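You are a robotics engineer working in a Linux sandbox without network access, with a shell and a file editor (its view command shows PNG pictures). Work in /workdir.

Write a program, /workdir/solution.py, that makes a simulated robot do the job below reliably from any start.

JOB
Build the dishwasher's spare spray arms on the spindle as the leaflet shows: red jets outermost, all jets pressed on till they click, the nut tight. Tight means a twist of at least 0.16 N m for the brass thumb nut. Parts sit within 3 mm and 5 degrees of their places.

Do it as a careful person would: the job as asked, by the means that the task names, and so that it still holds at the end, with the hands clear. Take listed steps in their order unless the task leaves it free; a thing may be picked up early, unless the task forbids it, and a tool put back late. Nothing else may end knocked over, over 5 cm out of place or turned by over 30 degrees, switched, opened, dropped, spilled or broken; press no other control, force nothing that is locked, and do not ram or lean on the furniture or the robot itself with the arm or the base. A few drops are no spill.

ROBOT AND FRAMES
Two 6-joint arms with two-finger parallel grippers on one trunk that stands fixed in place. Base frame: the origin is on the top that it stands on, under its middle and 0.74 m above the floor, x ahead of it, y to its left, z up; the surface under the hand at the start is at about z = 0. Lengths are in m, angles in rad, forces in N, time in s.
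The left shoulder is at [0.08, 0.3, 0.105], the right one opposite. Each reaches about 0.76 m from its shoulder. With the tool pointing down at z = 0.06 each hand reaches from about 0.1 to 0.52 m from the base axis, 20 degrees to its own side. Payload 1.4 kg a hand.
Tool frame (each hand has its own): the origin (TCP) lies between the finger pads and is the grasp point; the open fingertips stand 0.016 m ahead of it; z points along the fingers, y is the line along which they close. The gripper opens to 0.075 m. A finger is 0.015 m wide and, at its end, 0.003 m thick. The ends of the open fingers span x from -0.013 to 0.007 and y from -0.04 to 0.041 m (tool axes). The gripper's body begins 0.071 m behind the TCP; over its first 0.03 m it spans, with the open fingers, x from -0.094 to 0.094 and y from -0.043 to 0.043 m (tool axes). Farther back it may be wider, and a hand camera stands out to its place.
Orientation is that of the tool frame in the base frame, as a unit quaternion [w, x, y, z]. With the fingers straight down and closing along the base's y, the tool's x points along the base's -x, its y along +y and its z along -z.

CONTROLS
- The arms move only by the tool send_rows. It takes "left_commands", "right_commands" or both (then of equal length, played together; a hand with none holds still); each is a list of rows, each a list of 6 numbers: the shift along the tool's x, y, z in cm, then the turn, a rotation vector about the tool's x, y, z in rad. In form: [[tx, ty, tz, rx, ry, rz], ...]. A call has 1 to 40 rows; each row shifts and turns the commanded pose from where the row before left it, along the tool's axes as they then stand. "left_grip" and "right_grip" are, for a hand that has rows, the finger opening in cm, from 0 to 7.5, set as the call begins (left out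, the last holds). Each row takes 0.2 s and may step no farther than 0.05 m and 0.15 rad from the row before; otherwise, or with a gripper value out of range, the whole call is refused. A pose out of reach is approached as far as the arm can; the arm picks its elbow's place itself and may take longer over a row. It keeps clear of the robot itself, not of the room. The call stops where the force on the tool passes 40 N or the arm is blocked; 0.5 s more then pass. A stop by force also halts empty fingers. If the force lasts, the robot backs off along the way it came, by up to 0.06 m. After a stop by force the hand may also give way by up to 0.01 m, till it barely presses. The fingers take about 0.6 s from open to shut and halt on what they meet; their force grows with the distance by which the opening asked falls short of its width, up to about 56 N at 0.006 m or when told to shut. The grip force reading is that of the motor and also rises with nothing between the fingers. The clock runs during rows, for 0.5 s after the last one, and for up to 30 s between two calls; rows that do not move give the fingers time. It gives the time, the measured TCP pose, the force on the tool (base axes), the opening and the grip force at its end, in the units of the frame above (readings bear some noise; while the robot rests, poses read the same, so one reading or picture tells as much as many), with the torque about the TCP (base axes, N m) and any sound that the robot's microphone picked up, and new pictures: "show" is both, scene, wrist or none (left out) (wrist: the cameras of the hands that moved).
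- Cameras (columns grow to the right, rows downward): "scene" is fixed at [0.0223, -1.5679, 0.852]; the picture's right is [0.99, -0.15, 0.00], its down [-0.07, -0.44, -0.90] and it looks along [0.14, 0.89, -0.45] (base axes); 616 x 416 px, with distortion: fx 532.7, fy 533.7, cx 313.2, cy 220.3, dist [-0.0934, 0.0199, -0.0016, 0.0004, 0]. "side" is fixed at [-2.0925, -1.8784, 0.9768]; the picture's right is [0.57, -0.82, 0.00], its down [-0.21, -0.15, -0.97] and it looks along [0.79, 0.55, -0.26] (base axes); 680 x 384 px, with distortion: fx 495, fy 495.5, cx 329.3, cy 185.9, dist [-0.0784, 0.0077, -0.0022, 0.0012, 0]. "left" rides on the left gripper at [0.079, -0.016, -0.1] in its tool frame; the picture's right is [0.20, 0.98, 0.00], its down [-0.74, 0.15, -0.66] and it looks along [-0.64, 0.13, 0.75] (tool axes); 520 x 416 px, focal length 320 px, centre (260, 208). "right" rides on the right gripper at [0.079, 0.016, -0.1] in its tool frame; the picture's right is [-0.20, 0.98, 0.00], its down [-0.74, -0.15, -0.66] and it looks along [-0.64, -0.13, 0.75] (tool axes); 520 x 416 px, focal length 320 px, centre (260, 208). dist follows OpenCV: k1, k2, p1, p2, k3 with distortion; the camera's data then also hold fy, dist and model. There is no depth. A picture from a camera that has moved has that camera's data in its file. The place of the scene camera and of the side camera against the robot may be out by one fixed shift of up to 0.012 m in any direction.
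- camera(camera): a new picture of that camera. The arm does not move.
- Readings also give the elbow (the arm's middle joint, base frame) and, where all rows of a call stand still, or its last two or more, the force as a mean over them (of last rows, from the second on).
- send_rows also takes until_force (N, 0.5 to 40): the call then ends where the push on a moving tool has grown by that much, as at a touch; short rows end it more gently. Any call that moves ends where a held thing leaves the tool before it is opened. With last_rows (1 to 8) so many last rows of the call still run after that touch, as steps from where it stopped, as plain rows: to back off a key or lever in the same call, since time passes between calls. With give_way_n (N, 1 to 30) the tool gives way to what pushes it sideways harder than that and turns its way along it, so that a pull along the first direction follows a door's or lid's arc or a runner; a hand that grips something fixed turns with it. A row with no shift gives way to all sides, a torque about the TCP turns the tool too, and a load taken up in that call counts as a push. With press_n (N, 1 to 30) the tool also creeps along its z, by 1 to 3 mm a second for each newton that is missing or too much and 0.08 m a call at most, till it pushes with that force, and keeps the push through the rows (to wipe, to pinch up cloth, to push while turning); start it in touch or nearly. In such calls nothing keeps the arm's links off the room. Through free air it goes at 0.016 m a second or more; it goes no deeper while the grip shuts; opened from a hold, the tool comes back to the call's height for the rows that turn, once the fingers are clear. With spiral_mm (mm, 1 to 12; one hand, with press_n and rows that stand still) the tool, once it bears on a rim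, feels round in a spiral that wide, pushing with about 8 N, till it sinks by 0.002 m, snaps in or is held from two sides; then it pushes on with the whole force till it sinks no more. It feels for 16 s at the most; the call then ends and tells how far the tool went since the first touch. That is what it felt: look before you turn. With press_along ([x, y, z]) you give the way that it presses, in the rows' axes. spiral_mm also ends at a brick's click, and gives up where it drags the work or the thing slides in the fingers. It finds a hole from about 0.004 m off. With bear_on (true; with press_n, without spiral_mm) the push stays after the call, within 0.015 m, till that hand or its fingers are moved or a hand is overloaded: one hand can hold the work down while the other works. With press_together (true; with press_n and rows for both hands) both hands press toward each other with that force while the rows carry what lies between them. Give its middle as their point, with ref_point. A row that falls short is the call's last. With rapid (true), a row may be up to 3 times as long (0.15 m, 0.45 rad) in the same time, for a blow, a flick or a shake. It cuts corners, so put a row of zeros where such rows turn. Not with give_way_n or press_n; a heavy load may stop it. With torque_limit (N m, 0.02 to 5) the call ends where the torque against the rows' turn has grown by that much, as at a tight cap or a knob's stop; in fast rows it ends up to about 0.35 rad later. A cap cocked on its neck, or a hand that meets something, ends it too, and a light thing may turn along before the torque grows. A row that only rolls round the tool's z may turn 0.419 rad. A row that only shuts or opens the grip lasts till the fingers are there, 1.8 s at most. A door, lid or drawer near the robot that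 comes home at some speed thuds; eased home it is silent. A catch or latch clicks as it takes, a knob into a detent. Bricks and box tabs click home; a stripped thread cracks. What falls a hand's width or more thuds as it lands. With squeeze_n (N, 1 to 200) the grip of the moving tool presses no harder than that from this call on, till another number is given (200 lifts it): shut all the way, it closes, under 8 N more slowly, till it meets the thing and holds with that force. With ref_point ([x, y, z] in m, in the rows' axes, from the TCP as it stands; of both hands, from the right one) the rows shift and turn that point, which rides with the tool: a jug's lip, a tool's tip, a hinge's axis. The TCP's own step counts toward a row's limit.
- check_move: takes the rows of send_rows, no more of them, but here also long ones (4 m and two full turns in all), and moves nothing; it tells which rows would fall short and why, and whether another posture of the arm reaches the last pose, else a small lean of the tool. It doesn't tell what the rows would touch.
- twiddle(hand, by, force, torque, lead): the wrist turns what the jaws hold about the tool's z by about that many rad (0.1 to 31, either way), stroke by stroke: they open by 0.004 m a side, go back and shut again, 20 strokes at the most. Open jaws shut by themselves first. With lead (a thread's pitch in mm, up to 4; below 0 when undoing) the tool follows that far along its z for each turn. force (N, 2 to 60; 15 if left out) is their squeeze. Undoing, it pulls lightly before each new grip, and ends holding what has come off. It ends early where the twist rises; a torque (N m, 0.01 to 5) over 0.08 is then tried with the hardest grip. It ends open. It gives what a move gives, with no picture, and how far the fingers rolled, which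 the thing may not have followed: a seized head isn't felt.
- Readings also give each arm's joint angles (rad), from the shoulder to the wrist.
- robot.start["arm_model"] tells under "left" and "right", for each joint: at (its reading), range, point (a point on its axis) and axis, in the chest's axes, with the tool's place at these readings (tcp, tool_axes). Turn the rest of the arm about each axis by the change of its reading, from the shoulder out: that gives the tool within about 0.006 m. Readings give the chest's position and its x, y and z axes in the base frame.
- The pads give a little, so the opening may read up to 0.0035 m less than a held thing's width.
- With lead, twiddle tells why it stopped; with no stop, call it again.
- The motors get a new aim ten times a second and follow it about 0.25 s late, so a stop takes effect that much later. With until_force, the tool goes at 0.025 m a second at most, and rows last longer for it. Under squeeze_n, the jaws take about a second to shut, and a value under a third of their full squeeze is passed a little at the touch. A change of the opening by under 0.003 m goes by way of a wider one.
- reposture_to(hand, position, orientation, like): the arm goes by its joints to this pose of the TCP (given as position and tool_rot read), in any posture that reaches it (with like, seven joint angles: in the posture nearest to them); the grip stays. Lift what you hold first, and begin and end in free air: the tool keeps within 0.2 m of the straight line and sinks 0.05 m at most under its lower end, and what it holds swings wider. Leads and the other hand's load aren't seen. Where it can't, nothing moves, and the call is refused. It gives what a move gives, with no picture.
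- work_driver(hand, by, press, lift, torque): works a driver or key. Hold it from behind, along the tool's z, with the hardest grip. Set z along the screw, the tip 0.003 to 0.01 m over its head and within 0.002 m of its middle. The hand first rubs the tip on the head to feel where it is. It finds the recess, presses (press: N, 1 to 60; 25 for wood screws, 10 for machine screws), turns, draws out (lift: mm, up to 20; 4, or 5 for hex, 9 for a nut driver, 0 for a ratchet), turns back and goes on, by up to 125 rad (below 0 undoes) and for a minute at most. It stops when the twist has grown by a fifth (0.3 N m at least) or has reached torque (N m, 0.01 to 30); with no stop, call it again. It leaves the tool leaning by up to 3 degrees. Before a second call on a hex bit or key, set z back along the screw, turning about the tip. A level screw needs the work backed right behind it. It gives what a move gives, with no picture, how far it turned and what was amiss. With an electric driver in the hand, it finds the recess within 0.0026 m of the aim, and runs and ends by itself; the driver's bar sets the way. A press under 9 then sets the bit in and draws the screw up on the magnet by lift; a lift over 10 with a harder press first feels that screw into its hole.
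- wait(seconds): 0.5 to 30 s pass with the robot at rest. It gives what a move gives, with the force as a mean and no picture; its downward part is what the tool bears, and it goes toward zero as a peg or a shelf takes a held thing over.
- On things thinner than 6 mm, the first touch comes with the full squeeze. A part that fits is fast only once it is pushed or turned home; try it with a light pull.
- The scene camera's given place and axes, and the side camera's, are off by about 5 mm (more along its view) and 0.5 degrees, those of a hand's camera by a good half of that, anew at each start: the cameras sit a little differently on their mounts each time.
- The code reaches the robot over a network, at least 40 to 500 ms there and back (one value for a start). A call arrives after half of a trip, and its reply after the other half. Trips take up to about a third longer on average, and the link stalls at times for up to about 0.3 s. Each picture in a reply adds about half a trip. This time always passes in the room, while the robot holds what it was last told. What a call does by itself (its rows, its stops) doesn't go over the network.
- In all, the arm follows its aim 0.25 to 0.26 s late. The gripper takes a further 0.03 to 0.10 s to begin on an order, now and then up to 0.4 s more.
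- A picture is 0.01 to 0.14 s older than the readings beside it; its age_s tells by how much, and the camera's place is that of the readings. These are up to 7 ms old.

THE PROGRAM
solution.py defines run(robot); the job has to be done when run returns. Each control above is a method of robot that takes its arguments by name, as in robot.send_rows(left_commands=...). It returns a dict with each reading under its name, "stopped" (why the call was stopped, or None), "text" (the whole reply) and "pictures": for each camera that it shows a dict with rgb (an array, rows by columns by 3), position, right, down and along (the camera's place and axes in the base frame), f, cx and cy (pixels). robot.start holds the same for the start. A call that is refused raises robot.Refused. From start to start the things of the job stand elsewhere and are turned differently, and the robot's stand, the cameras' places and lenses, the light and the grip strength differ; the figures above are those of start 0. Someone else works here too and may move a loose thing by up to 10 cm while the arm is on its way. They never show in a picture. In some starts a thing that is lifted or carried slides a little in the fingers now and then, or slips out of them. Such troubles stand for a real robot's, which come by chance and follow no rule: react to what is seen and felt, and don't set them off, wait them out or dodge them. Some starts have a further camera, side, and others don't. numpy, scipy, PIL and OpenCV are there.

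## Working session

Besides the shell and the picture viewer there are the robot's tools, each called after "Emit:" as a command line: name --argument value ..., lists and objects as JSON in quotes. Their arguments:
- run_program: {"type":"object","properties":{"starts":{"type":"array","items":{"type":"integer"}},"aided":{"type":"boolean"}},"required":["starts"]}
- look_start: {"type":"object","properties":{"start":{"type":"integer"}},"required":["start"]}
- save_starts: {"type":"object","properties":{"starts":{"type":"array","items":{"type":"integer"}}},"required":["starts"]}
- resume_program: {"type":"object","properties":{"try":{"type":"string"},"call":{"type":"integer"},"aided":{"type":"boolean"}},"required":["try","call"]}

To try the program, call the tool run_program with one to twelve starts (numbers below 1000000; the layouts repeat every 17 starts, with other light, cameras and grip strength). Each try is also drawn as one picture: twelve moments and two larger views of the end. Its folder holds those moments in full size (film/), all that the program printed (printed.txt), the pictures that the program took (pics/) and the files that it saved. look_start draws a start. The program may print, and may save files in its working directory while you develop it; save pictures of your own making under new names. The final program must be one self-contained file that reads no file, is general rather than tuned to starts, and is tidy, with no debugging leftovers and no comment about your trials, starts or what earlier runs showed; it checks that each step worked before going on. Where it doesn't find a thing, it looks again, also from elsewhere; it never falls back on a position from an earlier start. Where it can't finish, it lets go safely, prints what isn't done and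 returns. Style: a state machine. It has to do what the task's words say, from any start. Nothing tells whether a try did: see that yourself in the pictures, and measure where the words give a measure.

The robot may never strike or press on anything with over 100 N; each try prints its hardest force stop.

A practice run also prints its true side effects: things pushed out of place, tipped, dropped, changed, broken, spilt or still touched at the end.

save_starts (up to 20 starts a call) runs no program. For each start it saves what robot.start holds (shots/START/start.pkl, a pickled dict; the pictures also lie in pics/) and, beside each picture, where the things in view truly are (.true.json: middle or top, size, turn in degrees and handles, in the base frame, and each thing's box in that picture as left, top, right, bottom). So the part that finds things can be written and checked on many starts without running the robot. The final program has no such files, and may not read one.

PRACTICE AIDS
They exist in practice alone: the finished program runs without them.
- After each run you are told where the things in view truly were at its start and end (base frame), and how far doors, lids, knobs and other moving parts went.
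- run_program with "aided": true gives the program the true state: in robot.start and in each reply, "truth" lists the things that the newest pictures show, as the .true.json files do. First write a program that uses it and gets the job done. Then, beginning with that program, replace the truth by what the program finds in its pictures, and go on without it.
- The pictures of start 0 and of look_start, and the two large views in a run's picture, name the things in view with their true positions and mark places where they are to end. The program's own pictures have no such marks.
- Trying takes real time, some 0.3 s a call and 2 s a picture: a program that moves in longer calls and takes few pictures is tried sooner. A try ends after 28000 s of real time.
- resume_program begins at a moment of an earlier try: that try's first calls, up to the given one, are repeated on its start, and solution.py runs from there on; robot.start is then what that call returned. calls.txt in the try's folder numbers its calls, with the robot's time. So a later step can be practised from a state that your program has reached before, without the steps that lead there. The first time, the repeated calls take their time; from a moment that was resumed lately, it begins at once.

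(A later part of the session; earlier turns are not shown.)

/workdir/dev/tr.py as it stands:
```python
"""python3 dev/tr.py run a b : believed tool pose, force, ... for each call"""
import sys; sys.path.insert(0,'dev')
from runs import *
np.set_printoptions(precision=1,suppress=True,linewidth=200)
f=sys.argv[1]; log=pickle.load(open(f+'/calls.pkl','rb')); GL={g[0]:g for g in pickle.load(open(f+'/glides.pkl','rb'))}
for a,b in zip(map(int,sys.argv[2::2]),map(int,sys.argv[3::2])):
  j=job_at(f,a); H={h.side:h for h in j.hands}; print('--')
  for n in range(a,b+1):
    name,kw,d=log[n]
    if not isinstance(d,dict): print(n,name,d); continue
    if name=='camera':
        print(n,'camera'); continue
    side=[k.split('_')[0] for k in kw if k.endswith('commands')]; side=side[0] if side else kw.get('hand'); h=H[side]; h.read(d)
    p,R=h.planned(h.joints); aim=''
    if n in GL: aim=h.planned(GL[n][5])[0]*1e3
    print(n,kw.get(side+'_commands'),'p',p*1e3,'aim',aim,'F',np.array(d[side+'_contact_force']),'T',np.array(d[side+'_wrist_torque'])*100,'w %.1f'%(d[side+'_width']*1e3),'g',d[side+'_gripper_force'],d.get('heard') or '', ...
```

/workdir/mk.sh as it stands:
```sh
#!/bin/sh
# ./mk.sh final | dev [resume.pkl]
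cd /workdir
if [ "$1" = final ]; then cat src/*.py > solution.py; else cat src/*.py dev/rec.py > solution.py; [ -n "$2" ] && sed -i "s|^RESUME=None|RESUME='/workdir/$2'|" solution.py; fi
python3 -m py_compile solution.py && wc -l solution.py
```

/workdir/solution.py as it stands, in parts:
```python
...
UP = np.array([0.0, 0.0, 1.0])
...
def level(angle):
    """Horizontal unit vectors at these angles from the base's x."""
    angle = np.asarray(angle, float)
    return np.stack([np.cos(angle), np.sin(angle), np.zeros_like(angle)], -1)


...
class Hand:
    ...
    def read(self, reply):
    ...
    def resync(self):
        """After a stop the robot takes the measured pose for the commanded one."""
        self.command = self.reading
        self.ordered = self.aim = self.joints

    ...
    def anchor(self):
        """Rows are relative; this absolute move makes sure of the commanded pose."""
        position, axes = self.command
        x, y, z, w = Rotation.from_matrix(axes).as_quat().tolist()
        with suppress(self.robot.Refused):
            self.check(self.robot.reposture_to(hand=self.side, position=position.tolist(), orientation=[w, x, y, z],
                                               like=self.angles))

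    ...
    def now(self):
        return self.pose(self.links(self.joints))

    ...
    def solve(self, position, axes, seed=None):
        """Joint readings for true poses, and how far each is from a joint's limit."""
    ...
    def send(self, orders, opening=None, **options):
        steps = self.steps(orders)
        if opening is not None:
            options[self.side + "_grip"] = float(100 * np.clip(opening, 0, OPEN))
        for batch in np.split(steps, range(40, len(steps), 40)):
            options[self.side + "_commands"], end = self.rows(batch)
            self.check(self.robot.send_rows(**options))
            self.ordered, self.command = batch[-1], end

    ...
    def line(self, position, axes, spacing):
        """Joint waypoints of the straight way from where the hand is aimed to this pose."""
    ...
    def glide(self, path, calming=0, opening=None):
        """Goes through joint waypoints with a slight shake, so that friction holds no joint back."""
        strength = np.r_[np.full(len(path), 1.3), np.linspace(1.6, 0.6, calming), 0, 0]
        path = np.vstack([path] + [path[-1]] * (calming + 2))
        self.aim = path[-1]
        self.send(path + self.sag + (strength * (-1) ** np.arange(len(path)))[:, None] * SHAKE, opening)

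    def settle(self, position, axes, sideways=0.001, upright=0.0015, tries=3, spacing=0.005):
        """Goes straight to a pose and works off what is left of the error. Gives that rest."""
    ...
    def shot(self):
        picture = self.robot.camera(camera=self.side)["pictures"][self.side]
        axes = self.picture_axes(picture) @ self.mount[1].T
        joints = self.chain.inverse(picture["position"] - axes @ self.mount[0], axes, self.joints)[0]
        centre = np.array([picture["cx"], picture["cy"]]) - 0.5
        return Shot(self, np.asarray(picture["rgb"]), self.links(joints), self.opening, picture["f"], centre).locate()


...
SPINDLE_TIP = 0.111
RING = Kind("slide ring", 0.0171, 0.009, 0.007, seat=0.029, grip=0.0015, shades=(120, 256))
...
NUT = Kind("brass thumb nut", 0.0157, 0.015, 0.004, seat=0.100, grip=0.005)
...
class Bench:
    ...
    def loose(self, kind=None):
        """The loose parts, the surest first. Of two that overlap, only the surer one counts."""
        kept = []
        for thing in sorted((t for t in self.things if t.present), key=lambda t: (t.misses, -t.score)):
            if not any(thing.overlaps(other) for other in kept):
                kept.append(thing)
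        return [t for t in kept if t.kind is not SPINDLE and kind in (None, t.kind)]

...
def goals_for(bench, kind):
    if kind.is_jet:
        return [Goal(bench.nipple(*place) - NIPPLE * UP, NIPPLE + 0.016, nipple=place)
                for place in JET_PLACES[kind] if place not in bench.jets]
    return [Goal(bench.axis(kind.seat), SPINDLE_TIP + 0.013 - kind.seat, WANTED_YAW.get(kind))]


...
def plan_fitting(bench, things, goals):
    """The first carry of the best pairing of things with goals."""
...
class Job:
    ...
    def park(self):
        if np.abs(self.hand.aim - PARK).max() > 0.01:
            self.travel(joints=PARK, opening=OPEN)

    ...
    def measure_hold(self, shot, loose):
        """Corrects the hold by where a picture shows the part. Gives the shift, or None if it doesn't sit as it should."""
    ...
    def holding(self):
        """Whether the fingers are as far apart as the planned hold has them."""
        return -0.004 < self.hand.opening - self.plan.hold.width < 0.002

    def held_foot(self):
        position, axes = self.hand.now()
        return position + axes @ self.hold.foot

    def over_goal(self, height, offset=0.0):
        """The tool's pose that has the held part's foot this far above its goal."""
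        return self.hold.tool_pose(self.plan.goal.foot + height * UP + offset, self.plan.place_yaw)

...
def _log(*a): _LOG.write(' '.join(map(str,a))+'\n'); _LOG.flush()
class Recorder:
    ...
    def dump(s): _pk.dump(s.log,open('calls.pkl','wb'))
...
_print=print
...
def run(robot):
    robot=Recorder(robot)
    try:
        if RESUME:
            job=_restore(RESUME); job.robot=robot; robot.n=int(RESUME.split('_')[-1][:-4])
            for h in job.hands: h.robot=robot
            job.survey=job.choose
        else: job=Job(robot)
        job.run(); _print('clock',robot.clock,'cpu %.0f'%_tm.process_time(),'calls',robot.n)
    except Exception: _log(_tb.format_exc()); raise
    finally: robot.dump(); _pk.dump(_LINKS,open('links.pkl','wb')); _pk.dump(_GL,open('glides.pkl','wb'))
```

```bash
cd /workdir && time python3 dev/ev_yaw.py runs/029_start{33,48,44,36,38,39,47,49,50}; grep -h -A1 "isn't where" runs/029*/log.txt runs/028*/log.txt | grep -v "^--" | paste - - | cut -c1-140
```

```text
runs/029_start49 201 CARRY wide wash arm 2.3
runs/029_start50 516 PRESS wide wash arm -2.2
runs/029_start50 753 FETCH wide wash arm 2.7
403 unseen 227 [0.38 1.08 1.99 2.72]
!!! the red drive jet isn't where it was	    true-believed [-0.7 -0.1  0.4] tilt 0 yaw -115.0
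!!! the blue wash jet isn't where it was	    true-believed [0.7 0.9 0.4] tilt 0 yaw -49.0
!!! the yellow rinse jet isn't where it was	    true-believed [ 32.  -81.8   0.5] tilt 0 yaw 119.0
!!! the red drive jet isn't where it was	    true-believed [-0.1  1.2  0.5] tilt 0 yaw -47.0
!!! the blue wash jet isn't where it was	    true-believed [35.5 50.1  0.4] tilt 0 yaw -97.0
!!! the blue wash jet isn't where it was	    true-believed [0.1 0.1 0.2] tilt 0 yaw -128.0
!!! the red drive jet isn't where it was	    true-believed [-1.5 -0.6  0.5] tilt 0 yaw -115.0
!!! the red drive jet isn't where it was	    true-believed [-1.1 -1.8  0.3] tilt 0 yaw 73.0
!!! the wide wash arm isn't where it was	    true-believed [-19.3  95.    0. ] tilt 0 yaw -83.0
!!! the wide wash arm isn't where it was	    true-believed [-1.2 -0.2  0. ] tilt 0 yaw -83.0
!!! the slide ring isn't where it was	    true-believed [ 1.2 -1.4  0.5] tilt 0 yaw -43.0
!!! the brass thumb nut isn't where it was	    true-believed [-25.5  91.7   0.5] tilt 0 yaw 62.0
!!! the slide ring isn't where it was	    true-believed [83.7 11.1  0.5] tilt 0 yaw 112.0
!!! the slide ring isn't where it was	    true-believed [-2.4 -2.3  0.5] tilt 0 yaw 112.0
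!!! the red drive jet isn't where it was	    true-believed [-0.7 -0.1  0.4] tilt 0 yaw -115.0
!!! the yellow rinse jet isn't where it was	    true-believed [-0.4 -0.2  0.7] tilt 0 yaw 98.0
!!! the slide ring isn't where it was	    true-believed [ 0.6 -0.2  0.5] tilt 0 yaw -75.0
!!! the spacer bush isn't where it was	    true-believed [-2.3  0.2 -0. ] tilt 0 yaw -87.0
!!! the slide ring isn't where it was	    true-believed [ 0.  -0.3  0.6] tilt 0 yaw 155.0
!!! the yellow rinse jet isn't where it was	    true-believed [32.9 42.6  0.4] tilt 0 yaw -75.0
!!! the spacer bush isn't where it was	    true-believed [-0.9  0.8  0. ] tilt 0 yaw 87.0
!!! the yellow rinse jet isn't where it was	    true-believed [-1.   1.3  0.4] tilt 0 yaw -75.0
!!! the wide wash arm isn't where it was	    true-believed [-0.5 -0.1 -0.1] tilt 2 yaw -66.0
!!! the blue wash jet isn't where it was	    true-believed [-0.  -0.6  0.6] tilt 0 yaw 98.0
!!! the brass thumb nut isn't where it was	    true-believed [ 0.2 -1.7  0.5] tilt 0 yaw -117.0
!!! the thin rinse arm isn't where it was	    true-believed [-2.   0.6  2.2] tilt 2 yaw 62.0
!!! the wide wash arm isn't where it was	    true-believed [-1.6  1.   0. ] tilt 0 yaw -83.0
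real	0m37.300s
user	0m35.764s
sys	0m0.773s
```

```bash
cd /workdir && for s in 33 36 39 48 44 49 38; do echo == $s; grep -B14 "doesn't slide\|didn't take\|shifted in\|didn't get the blue" runs/029_start$s/log.txt | grep -v "look #" | cut -c1-140 | sed 's/sag.*//' | head -30; done
```

```text
== 33
      settle #90 z 31 miss [0.3 0.1 1.1] 
      settle #91 z 22 miss [ 0.2 -0.2  0.8] 
      held #93 shift [-0.4 -0.7 -0.3] foot [ 2.5 -0.7 19.1] w 31.7 true-believed [ 0.9 -0.7 -0.2] tilt 0 yaw -135.0
#93 t=192 cpu=38 CARRY
      settle #98 z 143 miss [-0.1  0.3 -3.2] 
      held #99 shift [ 0.   0.4 -0.1] foot [ 2.5 -0.3 19.1] w 31.7 true-believed [ 0.6 -1.8 -1.9] tilt 1 yaw -180.0
      goal shift [ 0.2 -0.2  0.1] 
#99 t=208 cpu=39 THREAD
      settle #101 z 134 miss [-0.2 -0.3 -0.1] 
      settle #103 z 121 miss [-0.1 -0.4  0.8] 
      settle #105 z 111 miss [-0.2 -0.8  6.7] 
      settle #109 z 111 miss [-1.   1.9  4.6] 
      settle #113 z 111 miss [1.  0.2 6.5] 
!!! the slide ring doesn't slide down
--
      settle #649 z 38 miss [-0.5 -0.6  0.1] 
      settle #650 z 23 miss [-1.   0.4  0.2] 
      held #652 shift [-1.3  0.1 -1.4] foot [ 2.7  0.1 19.3] w 24.6 true-believed [-0.8 -0.5 -0.3] tilt 0 yaw -140.0
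#652 t=1970 cpu=179 CARRY
      settle #657 z 143 miss [-0.2  0.5 -2.4] 
      held #658 shift [-0.   0.2  0.1] foot [ 2.7  0.3 19.3] w 24.6 true-believed [-0.1 -1.2 -0.7] tilt 0 yaw -125.0
      goal shift [-0.9  0.6 -0.3] 
#658 t=1986 cpu=180 THREAD
      settle #659 z 133 miss [-0.5 -0.5 -0.7] 
      settle #660 z 120 miss [ 1.  -0.3  0.6] 
      settle #662 z 110 miss [-1.1  0.8  5.8] 
      settle #666 z 110 miss [-0.9  0.2  4.3] 
      settle #670 z 110 miss [-0.6  0.7  5.7] 
!!! the spacer bush doesn't slide down
== 36
      settle #351 z 38 miss [-0.6  0.6  0.5] 
      settle #353 z 23 miss [-0.5 -0.8 -1. ] 
      held #355 shift [-0.2  0.2 -0.2] foot [ 3.8  0.2 19.2] w 24.2 true-believed [-1.7 -0.1  0.1] tilt 0 yaw -17.0
#355 t=942 cpu=98 CARRY
      settle #360 z 143 miss [ 0.3 -0.  -2.1] 
      held #361 shift [ 0.  -0.2  0. ] foot [ 3.8 -0.  19.2] w 24.2 true-believed [-1.4  1.6  0.3] tilt 0 yaw 58.0
      goal shift [ 0.5 -1.  -0.2] 
#361 t=957 cpu=98 THREAD
      settle #362 z 134 miss [-0.5  0.8  1.2] 
      settle #363 z 121 miss [-0.1 -1.3 -1.9] 
      settle #365 z 111 miss [0.1 0.1 4.1] 
      settle #369 z 111 miss [-0.2  0.3  4.1] 
      settle #373 z 111 miss [0.3 0.6 4.8] 
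!!! the spacer bush doesn't slide down
== 39
      settle #180 z 47 miss [-1.1  0.4 -0.4] 
      settle #181 z 27 miss [ 0.4 -0.3  0.4] 
      held #183 shift [0.3 0.2 0.3] foot [ 9.8  0.2 24.6] w 43.3 true-believed [-2.3  0.1  0.9] tilt 0 yaw -176.0
#183 t=506 cpu=74 CARRY
      settle #188 z 150 miss [ -0.4   4.  -10.3] 
      held #189 shift [-0. -0. -0.] foot [ 9.8  0.1 24.5] w 43.3 true-believed [ 0.4  2.  -0.3] tilt 2 yaw 91.0
      goal shift [-0.6 -0.1 -0.2] 
#189 t=524 cpu=75 THREAD
      settle #190 z 141 miss [-0.6 -0.6 -2.6] 
      settle #191 z 128 miss [-1.1 -0.3 -0.7] 
      settle #193 z 118 miss [ 0.2 -1.1  4.1] 
      settle #197 z 118 miss [-0.8 -0.7  5.4] 
      settle #201 z 118 miss [ 0.5 -1.3  5.3] 
!!! the wide wash arm doesn't slide down
== 48
      goal shift [-0.9 -0.1 -0.2] true-goal [1.5 0.1 0.2]
#223 t=622 cpu=73 PRESS
      settle #224 z 87 miss [-0.1 -0.5 -1.9] 
      #227 HEARD snap STOP None
#231 t=642 cpu=73 CHOOSE
   plan blue wash jet right cost 1.8 tilt 0.60 open 32 at [356.4  11.7  18.2] yaw 0 -> [389.7  -4.9  56. ] 
#231 t=642 cpu=74 FETCH
      settle #234 z 64 miss [-2.8  0.3  2.8] 
    true-believed [-0.4  0.1  0.3] tilt 0 yaw 21.0
#235 t=654 cpu=74 GRASP
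      settle #236 z 37 miss [ 0.4 -0.7  1.5] 
      settle #237 z 24 miss [-0.6  0.2 -0.9] 
!!! the fingers didn't get the blue wash jet
--
      settle #481 z 65 miss [-0.9 -1.7  0.6] 
    true-believed [ 0.1 -0.1  0.4] tilt 0 yaw -57.0
#482 t=1352 cpu=104 GRASP
      settle #483 z 37 miss [ 0.9 -1.4  0.1] 
      settle #484 z 25 miss [ 0.1 -0.5 -0. ] 
      held #486 shift [-0.1 -0.3 -0.1] foot [ 5.  -0.3 21.8] w 30.2 true-believed [ 0.6 -0.6 -0.1] tilt 0 yaw -57.0
#486 t=1364 cpu=104 CARRY
      settle #491 z 146 miss [-1.7  0.1 -4.5] 
      held #492 shift [-0.  0. -0.] foot [ 5.  -0.2 21.8] w 30.2 true-believed [ 0.8 -1.4 -0.1] tilt 1 yaw -4.0
      goal shift [-0.9 -0.4 -0.9] 
#492 t=1380 cpu=105 START_NUT
      settle #495 z 136 miss [ 0.1  0.9 -0.2] 
!!! the thread didn't take the nut
== 44
      settle #569 z 65 miss [-0.4  3.6 -2.4] 
    true-believed [ 0.5 -0.6  1.6] tilt 0 yaw -18.0
#570 t=1648 cpu=119 GRASP
      settle #571 z 37 miss [-1.3 -0.3 -1. ] 
      settle #575 z 25 miss [ 0.8 -0.9 -0.3] 
      held #577 shift [ 0.8 -0.2  0.8] foot [ 5.7 -0.2 23.3] w 30.6 true-believed [ 0.  -0.1  2.1] tilt 1 yaw -18.0
#577 t=1671 cpu=119 CARRY
      settle #581 z 148 miss [-1.1 -1.2 -2.8] 
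      held #582 shift [-0.  -0.1 -0. ] foot [ 5.6 -0.3 23.2] w 30.6 true-believed [-1.  -1.6 -0.4] tilt 2 yaw 79.0
      goal shift [-0.7 -0.4 -0.6] 
#582 t=1686 cpu=120 START_NUT
      settle #585 z 138 miss [ 0.  -0.3 -0.2] 
!!! the thread didn't take the nut
== 49
      settle #478 z 65 miss [-0.8  1.5  1.1] 
    true-believed [-2.2 -0.1  0.5] tilt 0 yaw -33.0
#479 t=1448 cpu=107 GRASP
      settle #480 z 37 miss [0.9 0.8 1.3] 
      settle #481 z 25 miss [-0.1 -1.   0.9] 
      held #483 shift [-0.3  0.  -0.3] foot [ 7.2  0.  21.8] w 30.6 true-believed [-2.7  1.   0.4] tilt 0 yaw -33.0
#483 t=1461 cpu=107 CARRY
      settle #488 z 146 miss [ 1.3 -1.4 -6.1] 
      held #489 shift [-0.1 -0.1 -0.1] foot [ 7.2 -0.  21.8] w 30.6 true-believed [-3.4 -2.4  0.4] tilt 1 yaw 64.0
      goal shift [ 2.7 -0.9 -2.1] 
#489 t=1478 cpu=108 START_NUT
      settle #492 z 135 miss [ 0.5 -0.3  3.4] 
!!! the thread didn't take the nut
== 38
#426 t=1303 cpu=104 CHOOSE
   plan thin rinse arm right cost 0.7 tilt 0.45 open 46 at [ 207.8 -202.1   20.2] yaw 356 -> [388.3  39.4  80. ] 
#426 t=1303 cpu=106 FETCH
      settle #431 z 64 miss [-2.2 -0.5 -1.4] 
    true-believed [ 1.  -0.2  2.5] tilt 1 yaw -179.0
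#432 t=1322 cpu=107 GRASP
      settle #433 z 42 miss [-0.1  0.6  0.7] 
      settle #434 z 24 miss [0.7 0.7 0.8] 
      held #436 shift [-0.1 -0.2 -0.2] foot [ 7.  -0.2 23.7] w 31.0 true-believed [ 0.5 -0.1  1.8] tilt 1 yaw -179.0
#436 t=1334 cpu=107 CARRY
      settle #441 z 148 miss [-0.5 -1.3 -9.2] 
      held #442 shift None foot [ 7.  -0.2 23.7] w 30.8 true-believed [1.9 0.1 0.5] tilt 19 yaw -175.0
!!! the thin rinse arm has shifted in the fingers
```

```bash
cd /workdir && python3 dev/tr.py runs/029_start48 495 520 | cut -c1-130 | grep -v camera; python3 dev/tr.py runs/029_start44 585 596 | cut -c1-130;  python3 dev/tr.py runs/029_start49 492 502 | cut -c1-130; python3 dev/tr.py runs/029_start33 103 113 660 670| cut -c1-130
```

```text
--
495 15 p [386.6 -64.  135.9] aim [386.6 -65.1 135.9] F [ 1.5  1.1 -0.3] T [-1. -1.  1.] w 30.2 g 52.7  
496 12 p [385.8 -63.7 132.8] aim [386.6 -65.1 122.9] F [-0.7 -0.6 -0.3] T [-3.  2.  2.] w 30.2 g 53.3  
497 40 p [382.2 -65.8 133.9] aim  F [6.2 3.  2.9] T [-8.  1. -1.] w 30.2 g 53.0  
498 17 p [384.9 -62.1 133.1] aim [381.6 -65.1 129.9] F [5.9 3.9 2.7] T [-7.  3. -1.] w 30.2 g 53.0  
499 10 p [385.1 -62.4 132.6] aim [386.6 -65.1 122.9] F [1.5 2.  3.1] T [-2.  9.  0.] w 30.2 g 52.6  
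500 40 p [380.5 -66.6 135.3] aim  F [5.5 4.  1.6] T [-8.  4. -7.] w 30.2 g 53.4  
501 17 p [380.5 -61.1 133.1] aim [377.6 -65.1 129.8] F [6.9 3.2 2.7] T [-5.  5. -5.] w 30.2 g 53.4  
502 11 p [383.  -63.6 132.7] aim [386.6 -65.1 122.9] F [-5.9 -1.9 -1.1] T [-4.  0. -1.] w 30.2 g 53.3  
503 15 p [388.6 -55.1 132.6] aim  F [-3.4 -4.9 -0.7] T [ 5. -5.  8.] w 30.2 g 53.1  
504 14 p [389.5 -64.5 131.7] aim  F [-7.2 -3.4 -4.1] T [-2. -6. -2.] w 30.2 g 53.2  
505 6 p [385.7 -64.1 139.4] aim [386.6 -65.1 144.9] F [-1.4 -1.1 -4.5] T [ 9. -4.  2.] w 30.2 g 52.7  
506 4 p [386.  -63.5 165.9] aim [386.6 -65.1 165. ] F [-3.2 -3.3 -5.2] T [ 5. -7.  4.] w 30.2 g 52.5  
507 3 p [384.9 -64.4 165.5] aim  F [-4.8 -2.5 -4.1] T [ 3. -6.  2.] w 30.2 g 52.7  
508 None p [385.1 -65.1 165.6] aim  F [-4.9 -2.5 -4.1] T [ 8. -8.  1.] w 30.2 g 53.7  
509 17 p [383.8 -66.5 142.7] aim [386.6 -65.1 144.9] F [-4.3 -1.6 -5.1] T [ 2. -4.  0.] w 30.0 g 52.6  
511 16 p [387.  -64.6 137. ] aim [387.5 -65.7 135.8] F [-0.7 -0.9 -0.8] T [-1.  2. -2.] w 30.0 g 53.2  
512 15 p [387.5 -64.9 135.2] aim [387.5 -65.7 135.8] F [-0.1  0.2 -1.5] T [-3.  5.  0.] w 30.0 g 53.2  
513 15 p [388.2 -65.5 136.9] aim [387.5 -65.7 135.8] F [ 1.4  0.6 -0.4] T [-3.  5.  0.] w 30.0 g 53.0  
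514 12 p [389.9 -65.2 128.5] aim [387.5 -65.7 122.8] F [5.4 1.8 4.2] T [-10.  36.   0.] w 30.0 g 53.1  
515 15 p [385.2 -59.2 127.5] aim  F [-5.2 -3.3  0. ] T [-52.   5.   9.] w 30.0 g 52.9  
516 4 p [385.3 -59.4 128.2] aim [384.8 -58.8 127.6] F [1.6 3.  1.8] T [-18.   9.  -7.] w 30.0 g 52.7  
517 17 p [392.2 -66.3 130.2] aim  F [-4.7 -1.4 -1.5] T [ 0. -8. -9.] w 45.3 g 0.0  
518 15 p [389.9 -65.5 128.8] aim [388.3 -65.2 127.1] F [-1.1  0.   0. ] T [2. 2. 1.] w 45.3 g 0.0  
519 20 p [384.4 -58.5 128.5] aim  F [-5. -4.  0.] T [-25.  11.  14.] w 30.2 g 31.3  
520 18 p [389.8 -66.3 129.2] aim  F [-7.1 -2.5 -3.2] T [ -1.  -7. -10.] w 45.6 g 0.1  
--
585 15 p [ 386.7 -160.7  138.2] aim [ 386.9 -161.   138.2] F [1.6 0.5 0.1] T [-5.  0. -1.] w 30.6 g 54.1  
586 12 p [ 386.3 -160.7  134.3] aim [ 386.9 -161.   125.2] F [ 0.4 -1.   1.7] T [-5. -1.  1.] w 30.6 g 54.6  
587 40 p [ 383.2 -161.4  135.2] aim  F [4.3 2.7 1.5] T [ -5.   1. -10.] w 30.6 g 54.0  
588 17 p [ 386.1 -156.7  134.6] aim [ 381.9 -161.   131.5] F [2.6 0.5 1.1] T [ 0. -1. -1.] w 30.6 g 54.1  
589 10 p [ 386.2 -157.2  134.2] aim [ 386.9 -161.   125.2] F [-2.2 -0.5 -0.1] T [ 0. -7. -2.] w 30.6 g 53.5  
590 40 p [ 380.8 -163.4  135.4] aim  F [5.1 3.1 1.1] T [-3. -2. -5.] w 30.6 g 53.8  
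591 17 p [ 380.7 -155.   134.9] aim [ 377.9 -161.   131.4] F [2.7 1.7 1.5] T [ 2. -5.  2.] w 30.6 g 54.1  
592 11 p [ 382.7 -157.1  134.4] aim [ 386.9 -161.   125.2] F [-0.5  0.7  2.2] T [-4. 11. -3.] w 30.6 g 53.7  
593 15 p [ 392.  -157.5  134. ] aim  F [-3.6 -3.5  1.7] T [ 3. -2. 12.] w 30.6 g 53.8  
594 15 p [ 387.6 -159.4  134.1] aim  F [-6.7 -1.6 -4.4] T [ 0. -8. -7.] w 30.6 g 53.8  
595 6 p [ 385.7 -158.6  143.4] aim [ 386.9 -161.   147.2] F [-2.2  0.1 -4.1] T [11. -5.  5.] w 30.6 g 54.0  
596 4 p [ 385.1 -159.2  166.4] aim [ 386.9 -161.   167.2] F [-3.1 -1.1 -5.4] T [ 4. -6.  4.] w 30.6 g 54.0  
--
492 15 p [344.7  83.6 138.5] aim [344.2  83.8 134.8] F [ 0.3  0.7 -0.1] T [-1. -4. -2.] w 30.6 g 52.9  
493 12 p [343.7  83.  132.2] aim [344.2  83.8 121.8] F [0.5 0.3 2.2] T [-11.   2.   1.] w 30.6 g 53.0  
494 40 p [342.8  82.  132.9] aim  F [5.1 6.8 3.5] T [-7.  0. -6.] w 30.6 g 53.1  
495 17 p [344.5  86.7 132.7] aim [339.2  83.8 129.5] F [3.5 2.6 0.9] T [ 8. -5.  3.] w 30.6 g 53.1  
496 10 p [345.1  85.5 132.3] aim [344.2  83.8 121.8] F [6.  4.2 5.9] T [-14.   3.   5.] w 30.6 g 52.5  
497 40 p [341.   82.6 131.8] aim  F [6.5 7.4 2.5] T [-7.  7. -9.] w 30.5 g 52.7  
498 17 p [340.8  88.1 132.7] aim [335.2  83.8 129.6] F [5.7 4.7 3.1] T [-4. -2.  1.] w 30.5 g 52.6  
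499 11 p [343.1  86.1 132. ] aim [344.2  83.8 121.8] F [-1.2 -2.   1. ] T [-8.  0. -2.] w 30.5 g 53.4  
500 15 p [341.3  94.6 132.1] aim  F [-2.  -7.9 -2.1] T [ 4.  2. 11.] w 30.5 g 53.5  
501 14 p [349.2  85.6 132. ] aim  F [-7.9 -5.9 -4.8] T [  0.  -6. -10.] w 30.5 g 53.4  
502 6 p [345.6  84.7 137.6] aim [344.2  83.8 143.8] F [6.3 4.8 1.4] T [3. 4. 8.] w 30.5 g 52.3  
--
103 15 p [387.8  43.2 122.4] aim [387.8  43.6 121.4] F [-2.1  1.5 -2.7] T [-2. -6. -1.] w 31.7 g 57.3  
104 17 p [388.1  42.9 118.6] aim [387.9  43.6 111.4] F [-0.5  1.6 -0.3] T [-2. -1. -1.] w 31.7 g 56.9  
105 15 p [387.9  43.  117.9] aim [387.9  43.6 111.4] F [-1.9  1.3  1.3] T [ 7.  4. -3.] w 31.7 g 56.9  
106 40 p [387.2  44.9 118.4] aim  F [ 5.7 -4.7  1.8] T [12.  2.  4.] w 31.7 g 57.0  
107 17 p [385.5  44.6 116.9] aim [382.9  43.6 115.2] F [ 2.5 -0.7  0.7] T [ 5.  2. -7.] w 31.7 g 57.0  
108 16 p [386.8  44.8 116.7] aim [387.9  43.6 111.4] F [ 1.3 -1.   1.8] T [ 4.  6. -2.] w 31.7 g 57.1  
109 15 p [387.   45.4 115.9] aim [387.9  43.6 111.4] F [-2.1  3.4 -0.2] T [ 3. -3. -2.] w 31.7 g 56.9  
110 40 p [385.2  43.9 119. ] aim  F [ 5.8 -4.   3.5] T [4. 6. 0.] w 31.7 g 57.1  
111 17 p [384.9  44.9 113.7] aim [378.9  43.6 113. ] F [ 3.  -0.6  0.4] T [-1. -2. -4.] w 31.7 g 56.7  
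112 16 p [389.2  43.9 118.5] aim [387.9  43.6 111.4] F [-0.1  0.1  1.7] T [8. 2. 4.] w 31.7 g 57.1  
113 15 p [388.6  43.3 117.7] aim [387.9  43.6 111.4] F [-3.3  2.   0.2] T [ 6. -6.  1.] w 31.7 g 56.7  
--
660 17 p [386.   37.4 121.2] aim [385.1  37.5 120.3] F [ 1.4  1.4 -0.6] T [-6. -1. -1.] w 24.6 g 56.9  
661 17 p [384.4  38.1 116.3] aim [385.1  37.5 110.3] F [-2.3 -2.3 -1.8] T [6. 5. 1.] w 24.6 g 56.5  
662 15 p [384.4  38.1 115.9] aim [385.1  37.5 110.3] F [1.4 0.9 2.4] T [-3.  8.  0.] w 24.6 g 56.4  
663 40 p [384.   36.5 117.3] aim  F [5.9 6.  2.7] T [-1.  6. -2.] w 24.6 g 57.2  
664 17 p [382.7  39.1 116.6] aim [380.1  37.5 113.2] F [3.3 3.8 1.4] T [-3. -2.  1.] w 24.6 g 57.1  
665 16 p [384.6  38.7 116.6] aim [385.1  37.5 110.3] F [3.1 2.9 2.6] T [-2.  4. -2.] w 24.6 g 57.1  
666 15 p [384.8  37.3 114.5] aim [385.1  37.5 110.3] F [-1.  -0.2 -0.3] T [-2.  2. -2.] w 24.6 g 56.8  
667 40 p [382.3  36.5 117.8] aim  F [5.3 6.5 1.9] T [-6.  0. -4.] w 24.6 g 57.1  
668 17 p [381.5  39.7 116.6] aim [376.1  37.5 111.6] F [6.1 4.7 3.4] T [ 0.  6. -2.] w 24.6 g 57.1  
669 16 p [385.3  39.8 118.5] aim [385.1  37.5 110.3] F [-1.6 -2.  -0.8] T [ 5. -2. -1.] w 24.6 g 57.0  
670 15 p [385.2  37.7 115.8] aim [385.1  37.5 110.3] F [-2.5 -1.8 -0.7] T [-3.  1.  5.] w 24.6 g 56.3  
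```

```bash
cd /workdir && cat > dev/exp_seek.py <<'EOF'

class Exp(Job):
    def choose(s):
        B=s.bench
        if not s.todo: s.park(); return None
        k=s.todo[0]
        if not B.loose(k): return s.search
        s.plan=plan_fitting(B,B.loose(k)[:1],goals_for(B,k)); return s.fetch
    def trials(s,level_,name):
        h=s.hand; foot=s.plan.goal.foot; rng=np.random.default_rng(1); kind=s.hold.kind
        def z(): return 1e3*((s.held_foot()-foot)[2]-level_)
        for i in range(14):
            r=(0.0015,0.003,0.003,0.004)[i%4] if kind is NUT else (0.002,0.003)[i%2]; a=rng.uniform(0,6.28); off=r*level(a); m=('spiral','rub6','rub10')[i%3]
            h.settle(*s.over_goal(SPINDLE_TIP+0.004-kind.seat,off if kind is NUT else off/2),0.0008,0.002)
            if kind is not NUT: h.settle(*s.over_goal(level_+0.003,off),0.001,0.002,tries=1)
            at=1e3*(s.held_foot()-foot)[:2]
            h.glide(h.line(*s.over_goal(level_-0.009,off),0.002),calming=3); out='%s r %.1f at %s z %.1f'%(name,r*1e3,at,z())
            if z()>-2.5:
                t0=s.robot.clock
                if m=='spiral':
                    d=s.robot.send_rows(**{h.side+'_commands':[[0]*6]*3},press_n=8,spiral_mm=7,press_along=(-UP@h.now()[1]).round(3).tolist())
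                    h.read(d); h.resync(); _log(d['text'][:400].replace('\n',' | '),[k for k in d if not k.startswith(('left','right'))])
                else:
                    lead=int(m[3:])*1e-3; sh=np.linspace(0,1,78)[1:]; o=off+0.008*sh[:,None]*level(8*np.pi*sh)
                    h.glide(h.solve(*s.over_goal(level_-lead,o),h.aim)[0]); h.glide(h.line(*s.over_goal(level_-0.009,off),0.002),calming=3)
                out+=' %s z %.1f xy %s t %.0f'%(m,z(),1e3*(s.held_foot()-foot)[:2],s.robot.clock-t0)
            h.glide(h.line(*s.over_goal(s.plan.goal.hover),0.005),6); h.anchor(); out+=' up %.1f'%z()
            _print(out); _log(out)
            if not s.holding() or z()<5: return None
            sh=s.measure_hold(h.shot(),2*UP)
            if sh is None: _print('shifted'); break
        s.todo.pop(0); return s.find_spot
    def thread(s): return s.trials(0.099-s.hold.kind.seat,s.hold.kind.name)
    def start_nut(s): return s.trials(SPINDLE_TIP-NUT.seat,'nut')
def run(robot):
    robot=Recorder(robot)
    try:
        j=Exp(robot); j.todo=[RING,NUT]; j.run()
    except Exception: _log(_tb.format_exc()); raise
    finally: robot.dump(); _pk.dump(_LINKS,open('links.pkl','wb')); _pk.dump(_GL,open('glides.pkl','wb'))
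EOF
./mk.sh dev && cat dev/exp_seek.py >> solution.py
```

```text
2213 solution.py
```

Emit:
run_program --starts '[48,33,44]' --aided true

```text
start 48: the program ran to its end; ended at 802 s after 277 calls; force stops 0; side effects: sa nut is still touched; picture: runs/032_start48/film.png
truly, at the start (base frame, m): slide ring middle [0.418, -0.002, 0.008], turned 135.0 degrees; wide wash arm middle [0.236, 0.106, 0.016], turned 2.0 degrees; spacer bush middle [0.151, -0.15, 0.008], turned 16.0 degrees; thin rinse arm middle [0.367, -0.121, 0.013], turned -176.0 degrees; brass thumb nut middle [0.334, -0.218, 0.011], turned -57.0 degrees; wash jet middle [0.356, 0.012, 0.011], turned 21.0 degrees; wash jet middle [0.23, -0.182, 0.011], turned -24.0 degrees; wash jet middle [0.197, 0.208, 0.008], turned 173.0 degrees; wash jet middle [0.423, 0.227, 0.011], turned 139.0 degrees; drive jet middle [0.272, 0.194, 0.011], turned 169.0 degrees; drive jet middle [0.314, 0.028, 0.011], turned -82.0 degrees; rinse jet middle [0.547, -0.295, 0.008], turned 107.0 degrees; rinse jet middle [0.264, -0.252, 0.011], turned -45.0 degrees; rinse jet middle [0.504, -0.205, 0.011], turned 104.0 degrees; rinse jet middle [0.504, -0.43, 0.008], turned 103.0 degrees; push pin middle [0.409, 0.385, 0.024], turned -90.0 degrees
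truly, at the end (base frame, m): slide ring middle [0.239, -0.003, 0.008], turned 135.0 degrees; wide wash arm middle [0.236, 0.106, 0.016], turned 2.0 degrees; spacer bush middle [0.151, -0.15, 0.008], turned 16.0 degrees; thin rinse arm middle [0.367, -0.121, 0.013], turned -176.0 degrees; brass thumb nut middle [0.389, -0.06, 0.114], turned 0.0 degrees; wash jet middle [0.356, 0.012, 0.011], turned 21.0 degrees; wash jet middle [0.23, -0.182, 0.011], turned -24.0 degrees; wash jet middle [0.197, 0.208, 0.008], turned 173.0 degrees; drive jet middle [0.272, 0.194, 0.011], turned 169.0 degrees; drive jet middle [0.314, 0.028, 0.011], turned -82.0 degrees; rinse jet middle [0.547, -0.295, 0.008], turned 107.0 degrees; rinse jet middle [0.264, -0.252, 0.011], turned -45.0 degrees; rinse jet middle [0.504, -0.205, 0.011], turned 104.0 degrees; rinse jet middle [0.504, -0.43, 0.008], turned 103.0 degrees; push pin middle [0.259, 0.385, 0.024], turned -90.0 degrees; push pin middle [0.309, 0.385, 0.024], turned -90.0 degrees
slide ring r 2.0 at [-2.7 -1. ] z -5.8 up 31.2
slide ring r 3.0 at [ 1.3 -2.3] z -3.7 up 28.3
slide ring r 2.0 at [1.3 1.6] z -9.2 up 25.9
slide ring r 3.0 at [ 1.7 -2.3] z -8.3 up 26.4
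slide ring r 2.0 at [-0.5  1.8] z 0.2 rub6 z 0.2 xy [1.3 3.3] t 20 up 25.6
slide ring r 3.0 at [-2.9  1.1] z 0.0 rub10 z -10.3 xy [-0.4 -0.9] t 20 up 27.1
slide ring r 2.0 at [-0.8 -3.5] z -5.4 up 28.9
slide ring r 3.0 at [-2.2  0.4] z -5.0 up 28.6
slide ring r 2.0 at [-3.  -0.4] z -6.2 up 30.7
slide ring r 3.0 at [2.4 1.6] z -0.0 spiral z -0.6 xy [2.1 2.8] t 18 up 13.3
slide ring r 2.0 at [-0.1 -2.1] z -6.1 up 29.0
slide ring r 3.0 at [-3.5 -1.1] z -9.6 up 27.3
slide ring r 2.0 at [-1.1  0.1] z -5.8 up 27.0
slide ring r 3.0 at [ 0.1 -4.1] z -6.0 up 30.7
nut r 1.5 at [-1.6 -0.5] z -3.8 up 15.3
nut r 3.0 at [ 3.  -1.7] z -4.0 up 11.0
nut r 3.0 at [0.6 1. ] z -3.7 up 10.0
nut r 4.0 at [ 3.4 -1.4] z 0.4 spiral z -1.1 xy [ 5.8 -1.6] t 18 up 11.9
nut r 1.5 at [-0.2  1.7] z -3.8 up 11.9
nut r 3.0 at [-2.9  1.9] z 0.4 rub10 z -3.6 xy [1.1 1. ] t 20 up -2.6
not done: slide ring, wide wash arm, blue wash jet, red drive jet, spacer bush, thin rinse arm, yellow rinse jet, brass thumb nut, tightening the nut

start 33: the program ran to its end; ended at 921 s after 300 calls; force stops 0; side effects: sa nut is still touched; picture: runs/032_start33/film.png
truly, at the start (base frame, m): slide ring middle [0.455, 0.02, 0.008], turned -131.0 degrees; wide wash arm middle [0.161, 0.242, 0.013], turned 97.0 degrees; spacer bush middle [0.337, -0.216, 0.011], turned -140.0 degrees; thin rinse arm middle [0.183, -0.151, 0.01], turned -87.0 degrees; brass thumb nut middle [0.284, -0.035, 0.011], turned 156.0 degrees; wash jet middle [0.419, 0.23, 0.011], turned -150.0 degrees; wash jet middle [0.442, 0.079, 0.011], turned 38.0 degrees; wash jet middle [0.278, 0.103, 0.011], turned 6.0 degrees; drive jet middle [0.434, -0.042, 0.011], turned 73.0 degrees; rinse jet middle [0.478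, -0.166, 0.011], turned 170.0 degrees; rinse jet middle [0.307, -0.11, 0.011], turned 103.0 degrees; rinse jet middle [0.387, -0.051, 0.011], turned 19.0 degrees; rack tag middle [0.474, 0.453, 0.02], turned -90.0 degrees; push pin middle [0.409, 0.485, 0.024], turned -90.0 degrees; rack tag middle [0.474, 0.495, 0.02], turned -90.0 degrees; top rail middle [0.369, 0.543, 0.009], turned 0.0 degrees
truly, at the end (base frame, m): slide ring middle [0.24, 0.039, 0.008], turned 135.0 degrees; wide wash arm middle [0.161, 0.242, 0.013], turned 97.0 degrees; spacer bush middle [0.337, -0.216, 0.011], turned -140.0 degrees; thin rinse arm middle [0.183, -0.151, 0.01], turned -87.0 degrees; brass thumb nut middle [0.392, 0.037, 0.119], turned -142.0 degrees; wash jet middle [0.419, 0.23, 0.011], turned -150.0 degrees; wash jet middle [0.442, 0.079, 0.011], turned 38.0 degrees; wash jet middle [0.278, 0.103, 0.011], turned 6.0 degrees; wash jet middle [0.237, 0.276, 0.011], turned 150.0 degrees; drive jet middle [0.281, 0.191, 0.011], turned -130.0 degrees; drive jet middle [0.434, -0.042, 0.011], turned 73.0 degrees; rinse jet middle [0.478, -0.166, 0.011], turned 170.0 degrees; face gasket middle [0.179, -0.575, 0.014], turned -90.0 degrees; spray face middle [0.269, -0.57, 0.008], turned -90.0 degrees; spray arm set leaflet middle [0.636, 0.04, 0.133], turned -90.0 degrees; rubber bumper middle [0.369, -0.575, 0.016], turned -90.0 degrees
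slide ring r 2.0 at [-3.3  0.3] z -0.9 spiral z -70.7 xy [-2.1  0.1] t 13 up 25.0
slide ring r 3.0 at [ 1.7 -0.2] z 0.1 rub6 z -0.1 xy [2.  0.2] t 20 up 27.0
slide ring r 2.0 at [1.3 1.2] z -7.1 up 30.2
slide ring r 3.0 at [ 1.4 -0.7] z -0.5 spiral z -2.7 xy [ 1.3 -2.8] t 18 up 12.9
slide ring r 2.0 at [-1.3  2.8] z -6.8 up 32.6
slide ring r 3.0 at [-2.8  1.4] z -11.0 up 28.5
slide ring r 2.0 at [ 0.3 -1.6] z -0.2 spiral z -3.1 xy [ 0.2 -3.9] t 17 up 11.4
slide ring r 3.0 at [-2.8  1.9] z -8.0 up 32.7
slide ring r 2.0 at [-1.1 -0.1] z -6.0 up 28.1
slide ring r 3.0 at [1.9 0.1] z 0.1 spiral z -2.9 xy [ 1.3 -2.5] t 17 up 13.6
slide ring r 2.0 at [ 0.6 -1.5] z 1.5 rub6 z 1.3 xy [ 0.8 -1.1] t 20 up 33.1
slide ring r 3.0 at [-3.   0.2] z -5.4 up 30.0
slide ring r 2.0 at [-1.6  2. ] z -6.9 up 31.4
slide ring r 3.0 at [ 0.8 -1.4] z 0.8 rub6 z 0.7 xy [ 0.1 -2.3] t 20 up 26.3
the brass thumb nut isn't where it was
nut r 1.5 at [-1.2  0.6] z -1.8 spiral z -6.8 xy [ 1.6 -1.1] t 8 up 19.4
nut r 3.0 at [ 2.9 -1.5] z -6.3 up 10.5
nut r 3.0 at [1.4 2.1] z -1.8 rub10 z -1.3 xy [ 7.9 -1. ] t 20 up 20.4
nut r 4.0 at [ 4.7 -0.4] z -6.7 up 7.1
nut r 1.5 at [-1.   1.2] z -2.0 rub6 z -2.2 xy [1.9 0.3] t 20 up 21.8
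nut r 3.0 at [-3.   0.7] z -1.9 rub10 z -2.6 xy [ 0.5 -0.6] t 20 up 20.4
nut r 3.0 at [ 1.  -3.1] z -2.0 spiral z -5.6 xy [ 3.1 -5.6] t 17 up 0.0
not done: slide ring, wide wash arm, blue wash jet, red drive jet, spacer bush, thin rinse arm, yellow rinse jet, brass thumb nut, tightening the nut

start 44: the program ran to its end; ended at 1071 s after 326 calls; force stops 0; side effects: sa nut is still touched; picture: runs/032_start44/film.png
truly, at the start (base frame, m): slide ring middle [0.388, 0.088, 0.008], turned 34.0 degrees; wide wash arm middle [0.185, 0.033, 0.015], turned 127.0 degrees; spacer bush middle [0.455, -0.157, 0.011], turned 171.0 degrees; thin rinse arm middle [0.253, -0.25, 0.013], turned -170.0 degrees; brass thumb nut middle [0.329, -0.502, 0.011], turned -18.0 degrees; wash jet middle [0.469, -0.024, 0.011], turned -90.0 degrees; wash jet middle [0.504, -0.253, 0.011], turned -161.0 degrees; wash jet middle [0.368, -0.044, 0.011], turned -120.0 degrees; drive jet middle [0.42, -0.231, 0.011], turned 155.0 degrees; drive jet middle [0.488, 0.163, 0.011], turned -93.0 degrees; rinse jet middle [0.331, -0.182, 0.011], turned 120.0 degrees; rinse jet middle [0.44, -0.301, 0.011], turned -178.0 degrees; rinse jet middle [0.273, -0.485, 0.011], turned 9.0 degrees; rinse jet middle [0.399, -0.492, 0.011], turned -155.0 degrees; push pin middle [0.409, 0.285, 0.024], turned -90.0 degrees; push pin middle [0.359, 0.285, 0.024], turned -90.0 degrees
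truly, at the end (base frame, m): slide ring middle [0.286, 0.047, 0.008], turned 10.0 degrees; wide wash arm middle [0.185, 0.033, 0.015], turned 127.0 degrees; spacer bush middle [0.455, -0.157, 0.011], turned 171.0 degrees; thin rinse arm middle [0.253, -0.25, 0.013], turned -170.0 degrees; brass thumb nut middle [0.389, -0.16, 0.114], turned 70.0 degrees; wash jet middle [0.469, -0.024, 0.011], turned -90.0 degrees; wash jet middle [0.504, -0.253, 0.011], turned -161.0 degrees; wash jet middle [0.411, 0.01, 0.011], turned 167.0 degrees; wash jet middle [0.368, -0.044, 0.011], turned -120.0 degrees; drive jet middle [0.42, -0.231, 0.011], turned 155.0 degrees; drive jet middle [0.488, 0.163, 0.011], turned -93.0 degrees; rinse jet middle [0.331, -0.182, 0.011], turned 120.0 degrees; rinse jet middle [0.44, -0.301, 0.011], turned -178.0 degrees; rinse jet middle [0.273, -0.485, 0.011], turned 9.0 degrees; rinse jet middle [0.399, -0.492, 0.011], turned -155.0 degrees; push pin middle [0.259, 0.285, 0.024], turned -90.0 degrees
slide ring r 2.0 at [-2.2  0. ] z -5.9 up 24.4
slide ring r 3.0 at [ 2. -0.] z -2.4 rub6 z -10.7 xy [0.7 0.6] t 20 up 23.0
slide ring r 2.0 at [0.6 0.1] z -2.4 rub10 z -10.0 xy [0.9 0.4] t 20 up 22.1
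slide ring r 3.0 at [ 2.9 -0.9] z -1.5 spiral z -68.6 xy [1.5 0.7] t 6 up 19.6
slide ring r 2.0 at [-2.3  1.1] z -1.8 rub6 z -9.8 xy [ 1.6 -0.5] t 20 up 21.7
slide ring r 3.0 at [-1.8  0. ] z -2.3 rub10 z -9.9 xy [ 1.3 -0.1] t 20 up 21.5
slide ring r 2.0 at [-1.  -2.2] z -6.9 up 23.4
slide ring r 3.0 at [-1.7  0.4] z -2.2 rub6 z -9.7 xy [1.2 0. ] t 20 up 21.8
slide ring r 2.0 at [-2.4  0.1] z -2.4 rub10 z -9.5 xy [0.7 0.5] t 20 up 22.7
slide ring r 3.0 at [1.4 2. ] z -1.7 spiral z -69.0 xy [1.  0.7] t 10 up 20.7
slide ring r 2.0 at [-0.7 -1.3] z -5.9 up 23.9
slide ring r 3.0 at [-2.1 -1. ] z -0.9 rub10 z -7.4 xy [ 1.1 -0.5] t 20 up 22.2
slide ring r 2.0 at [-1.   1.2] z -1.9 spiral z -69.5 xy [0.9 0.9] t 6 up 22.3
slide ring r 3.0 at [ 0.7 -3.9] z -5.9 up 22.5
nut r 1.5 at [-1.7 -0.6] z 0.8 spiral z -0.1 xy [ 0.6 -0.6] t 18 up 11.2
nut r 3.0 at [ 3.3 -1.2] z -3.2 up 11.2
nut r 3.0 at [1.7 4. ] z 1.0 rub10 z 1.0 xy [2.9 2.9] t 20 up 11.5
nut r 4.0 at [ 3.6 -1.5] z -3.5 up 10.1
nut r 1.5 at [-0.2  2.4] z 0.8 rub6 z -3.6 xy [ 2.1 -1.3] t 20 up 12.6
nut r 3.0 at [-1.7  0.8] z 1.0 rub10 z 1.2 xy [0.6 2.7] t 20 up 17.4
nut r 3.0 at [ 2.6 -1.4] z -3.5 up 10.6
nut r 4.0 at [-3.1  2. ] z 0.9 rub6 z 1.1 xy [1.7 3.5] t 21 up 17.0
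nut r 1.5 at [-2.3  0.1] z 0.7 rub10 z -4.2 xy [ 1.9 -1.2] t 20 up -3.3
not done: slide ring, wide wash arm, blue wash jet, red drive jet, spacer bush, thin rinse arm, yellow rinse jet, brass thumb nut, tightening the nut
```

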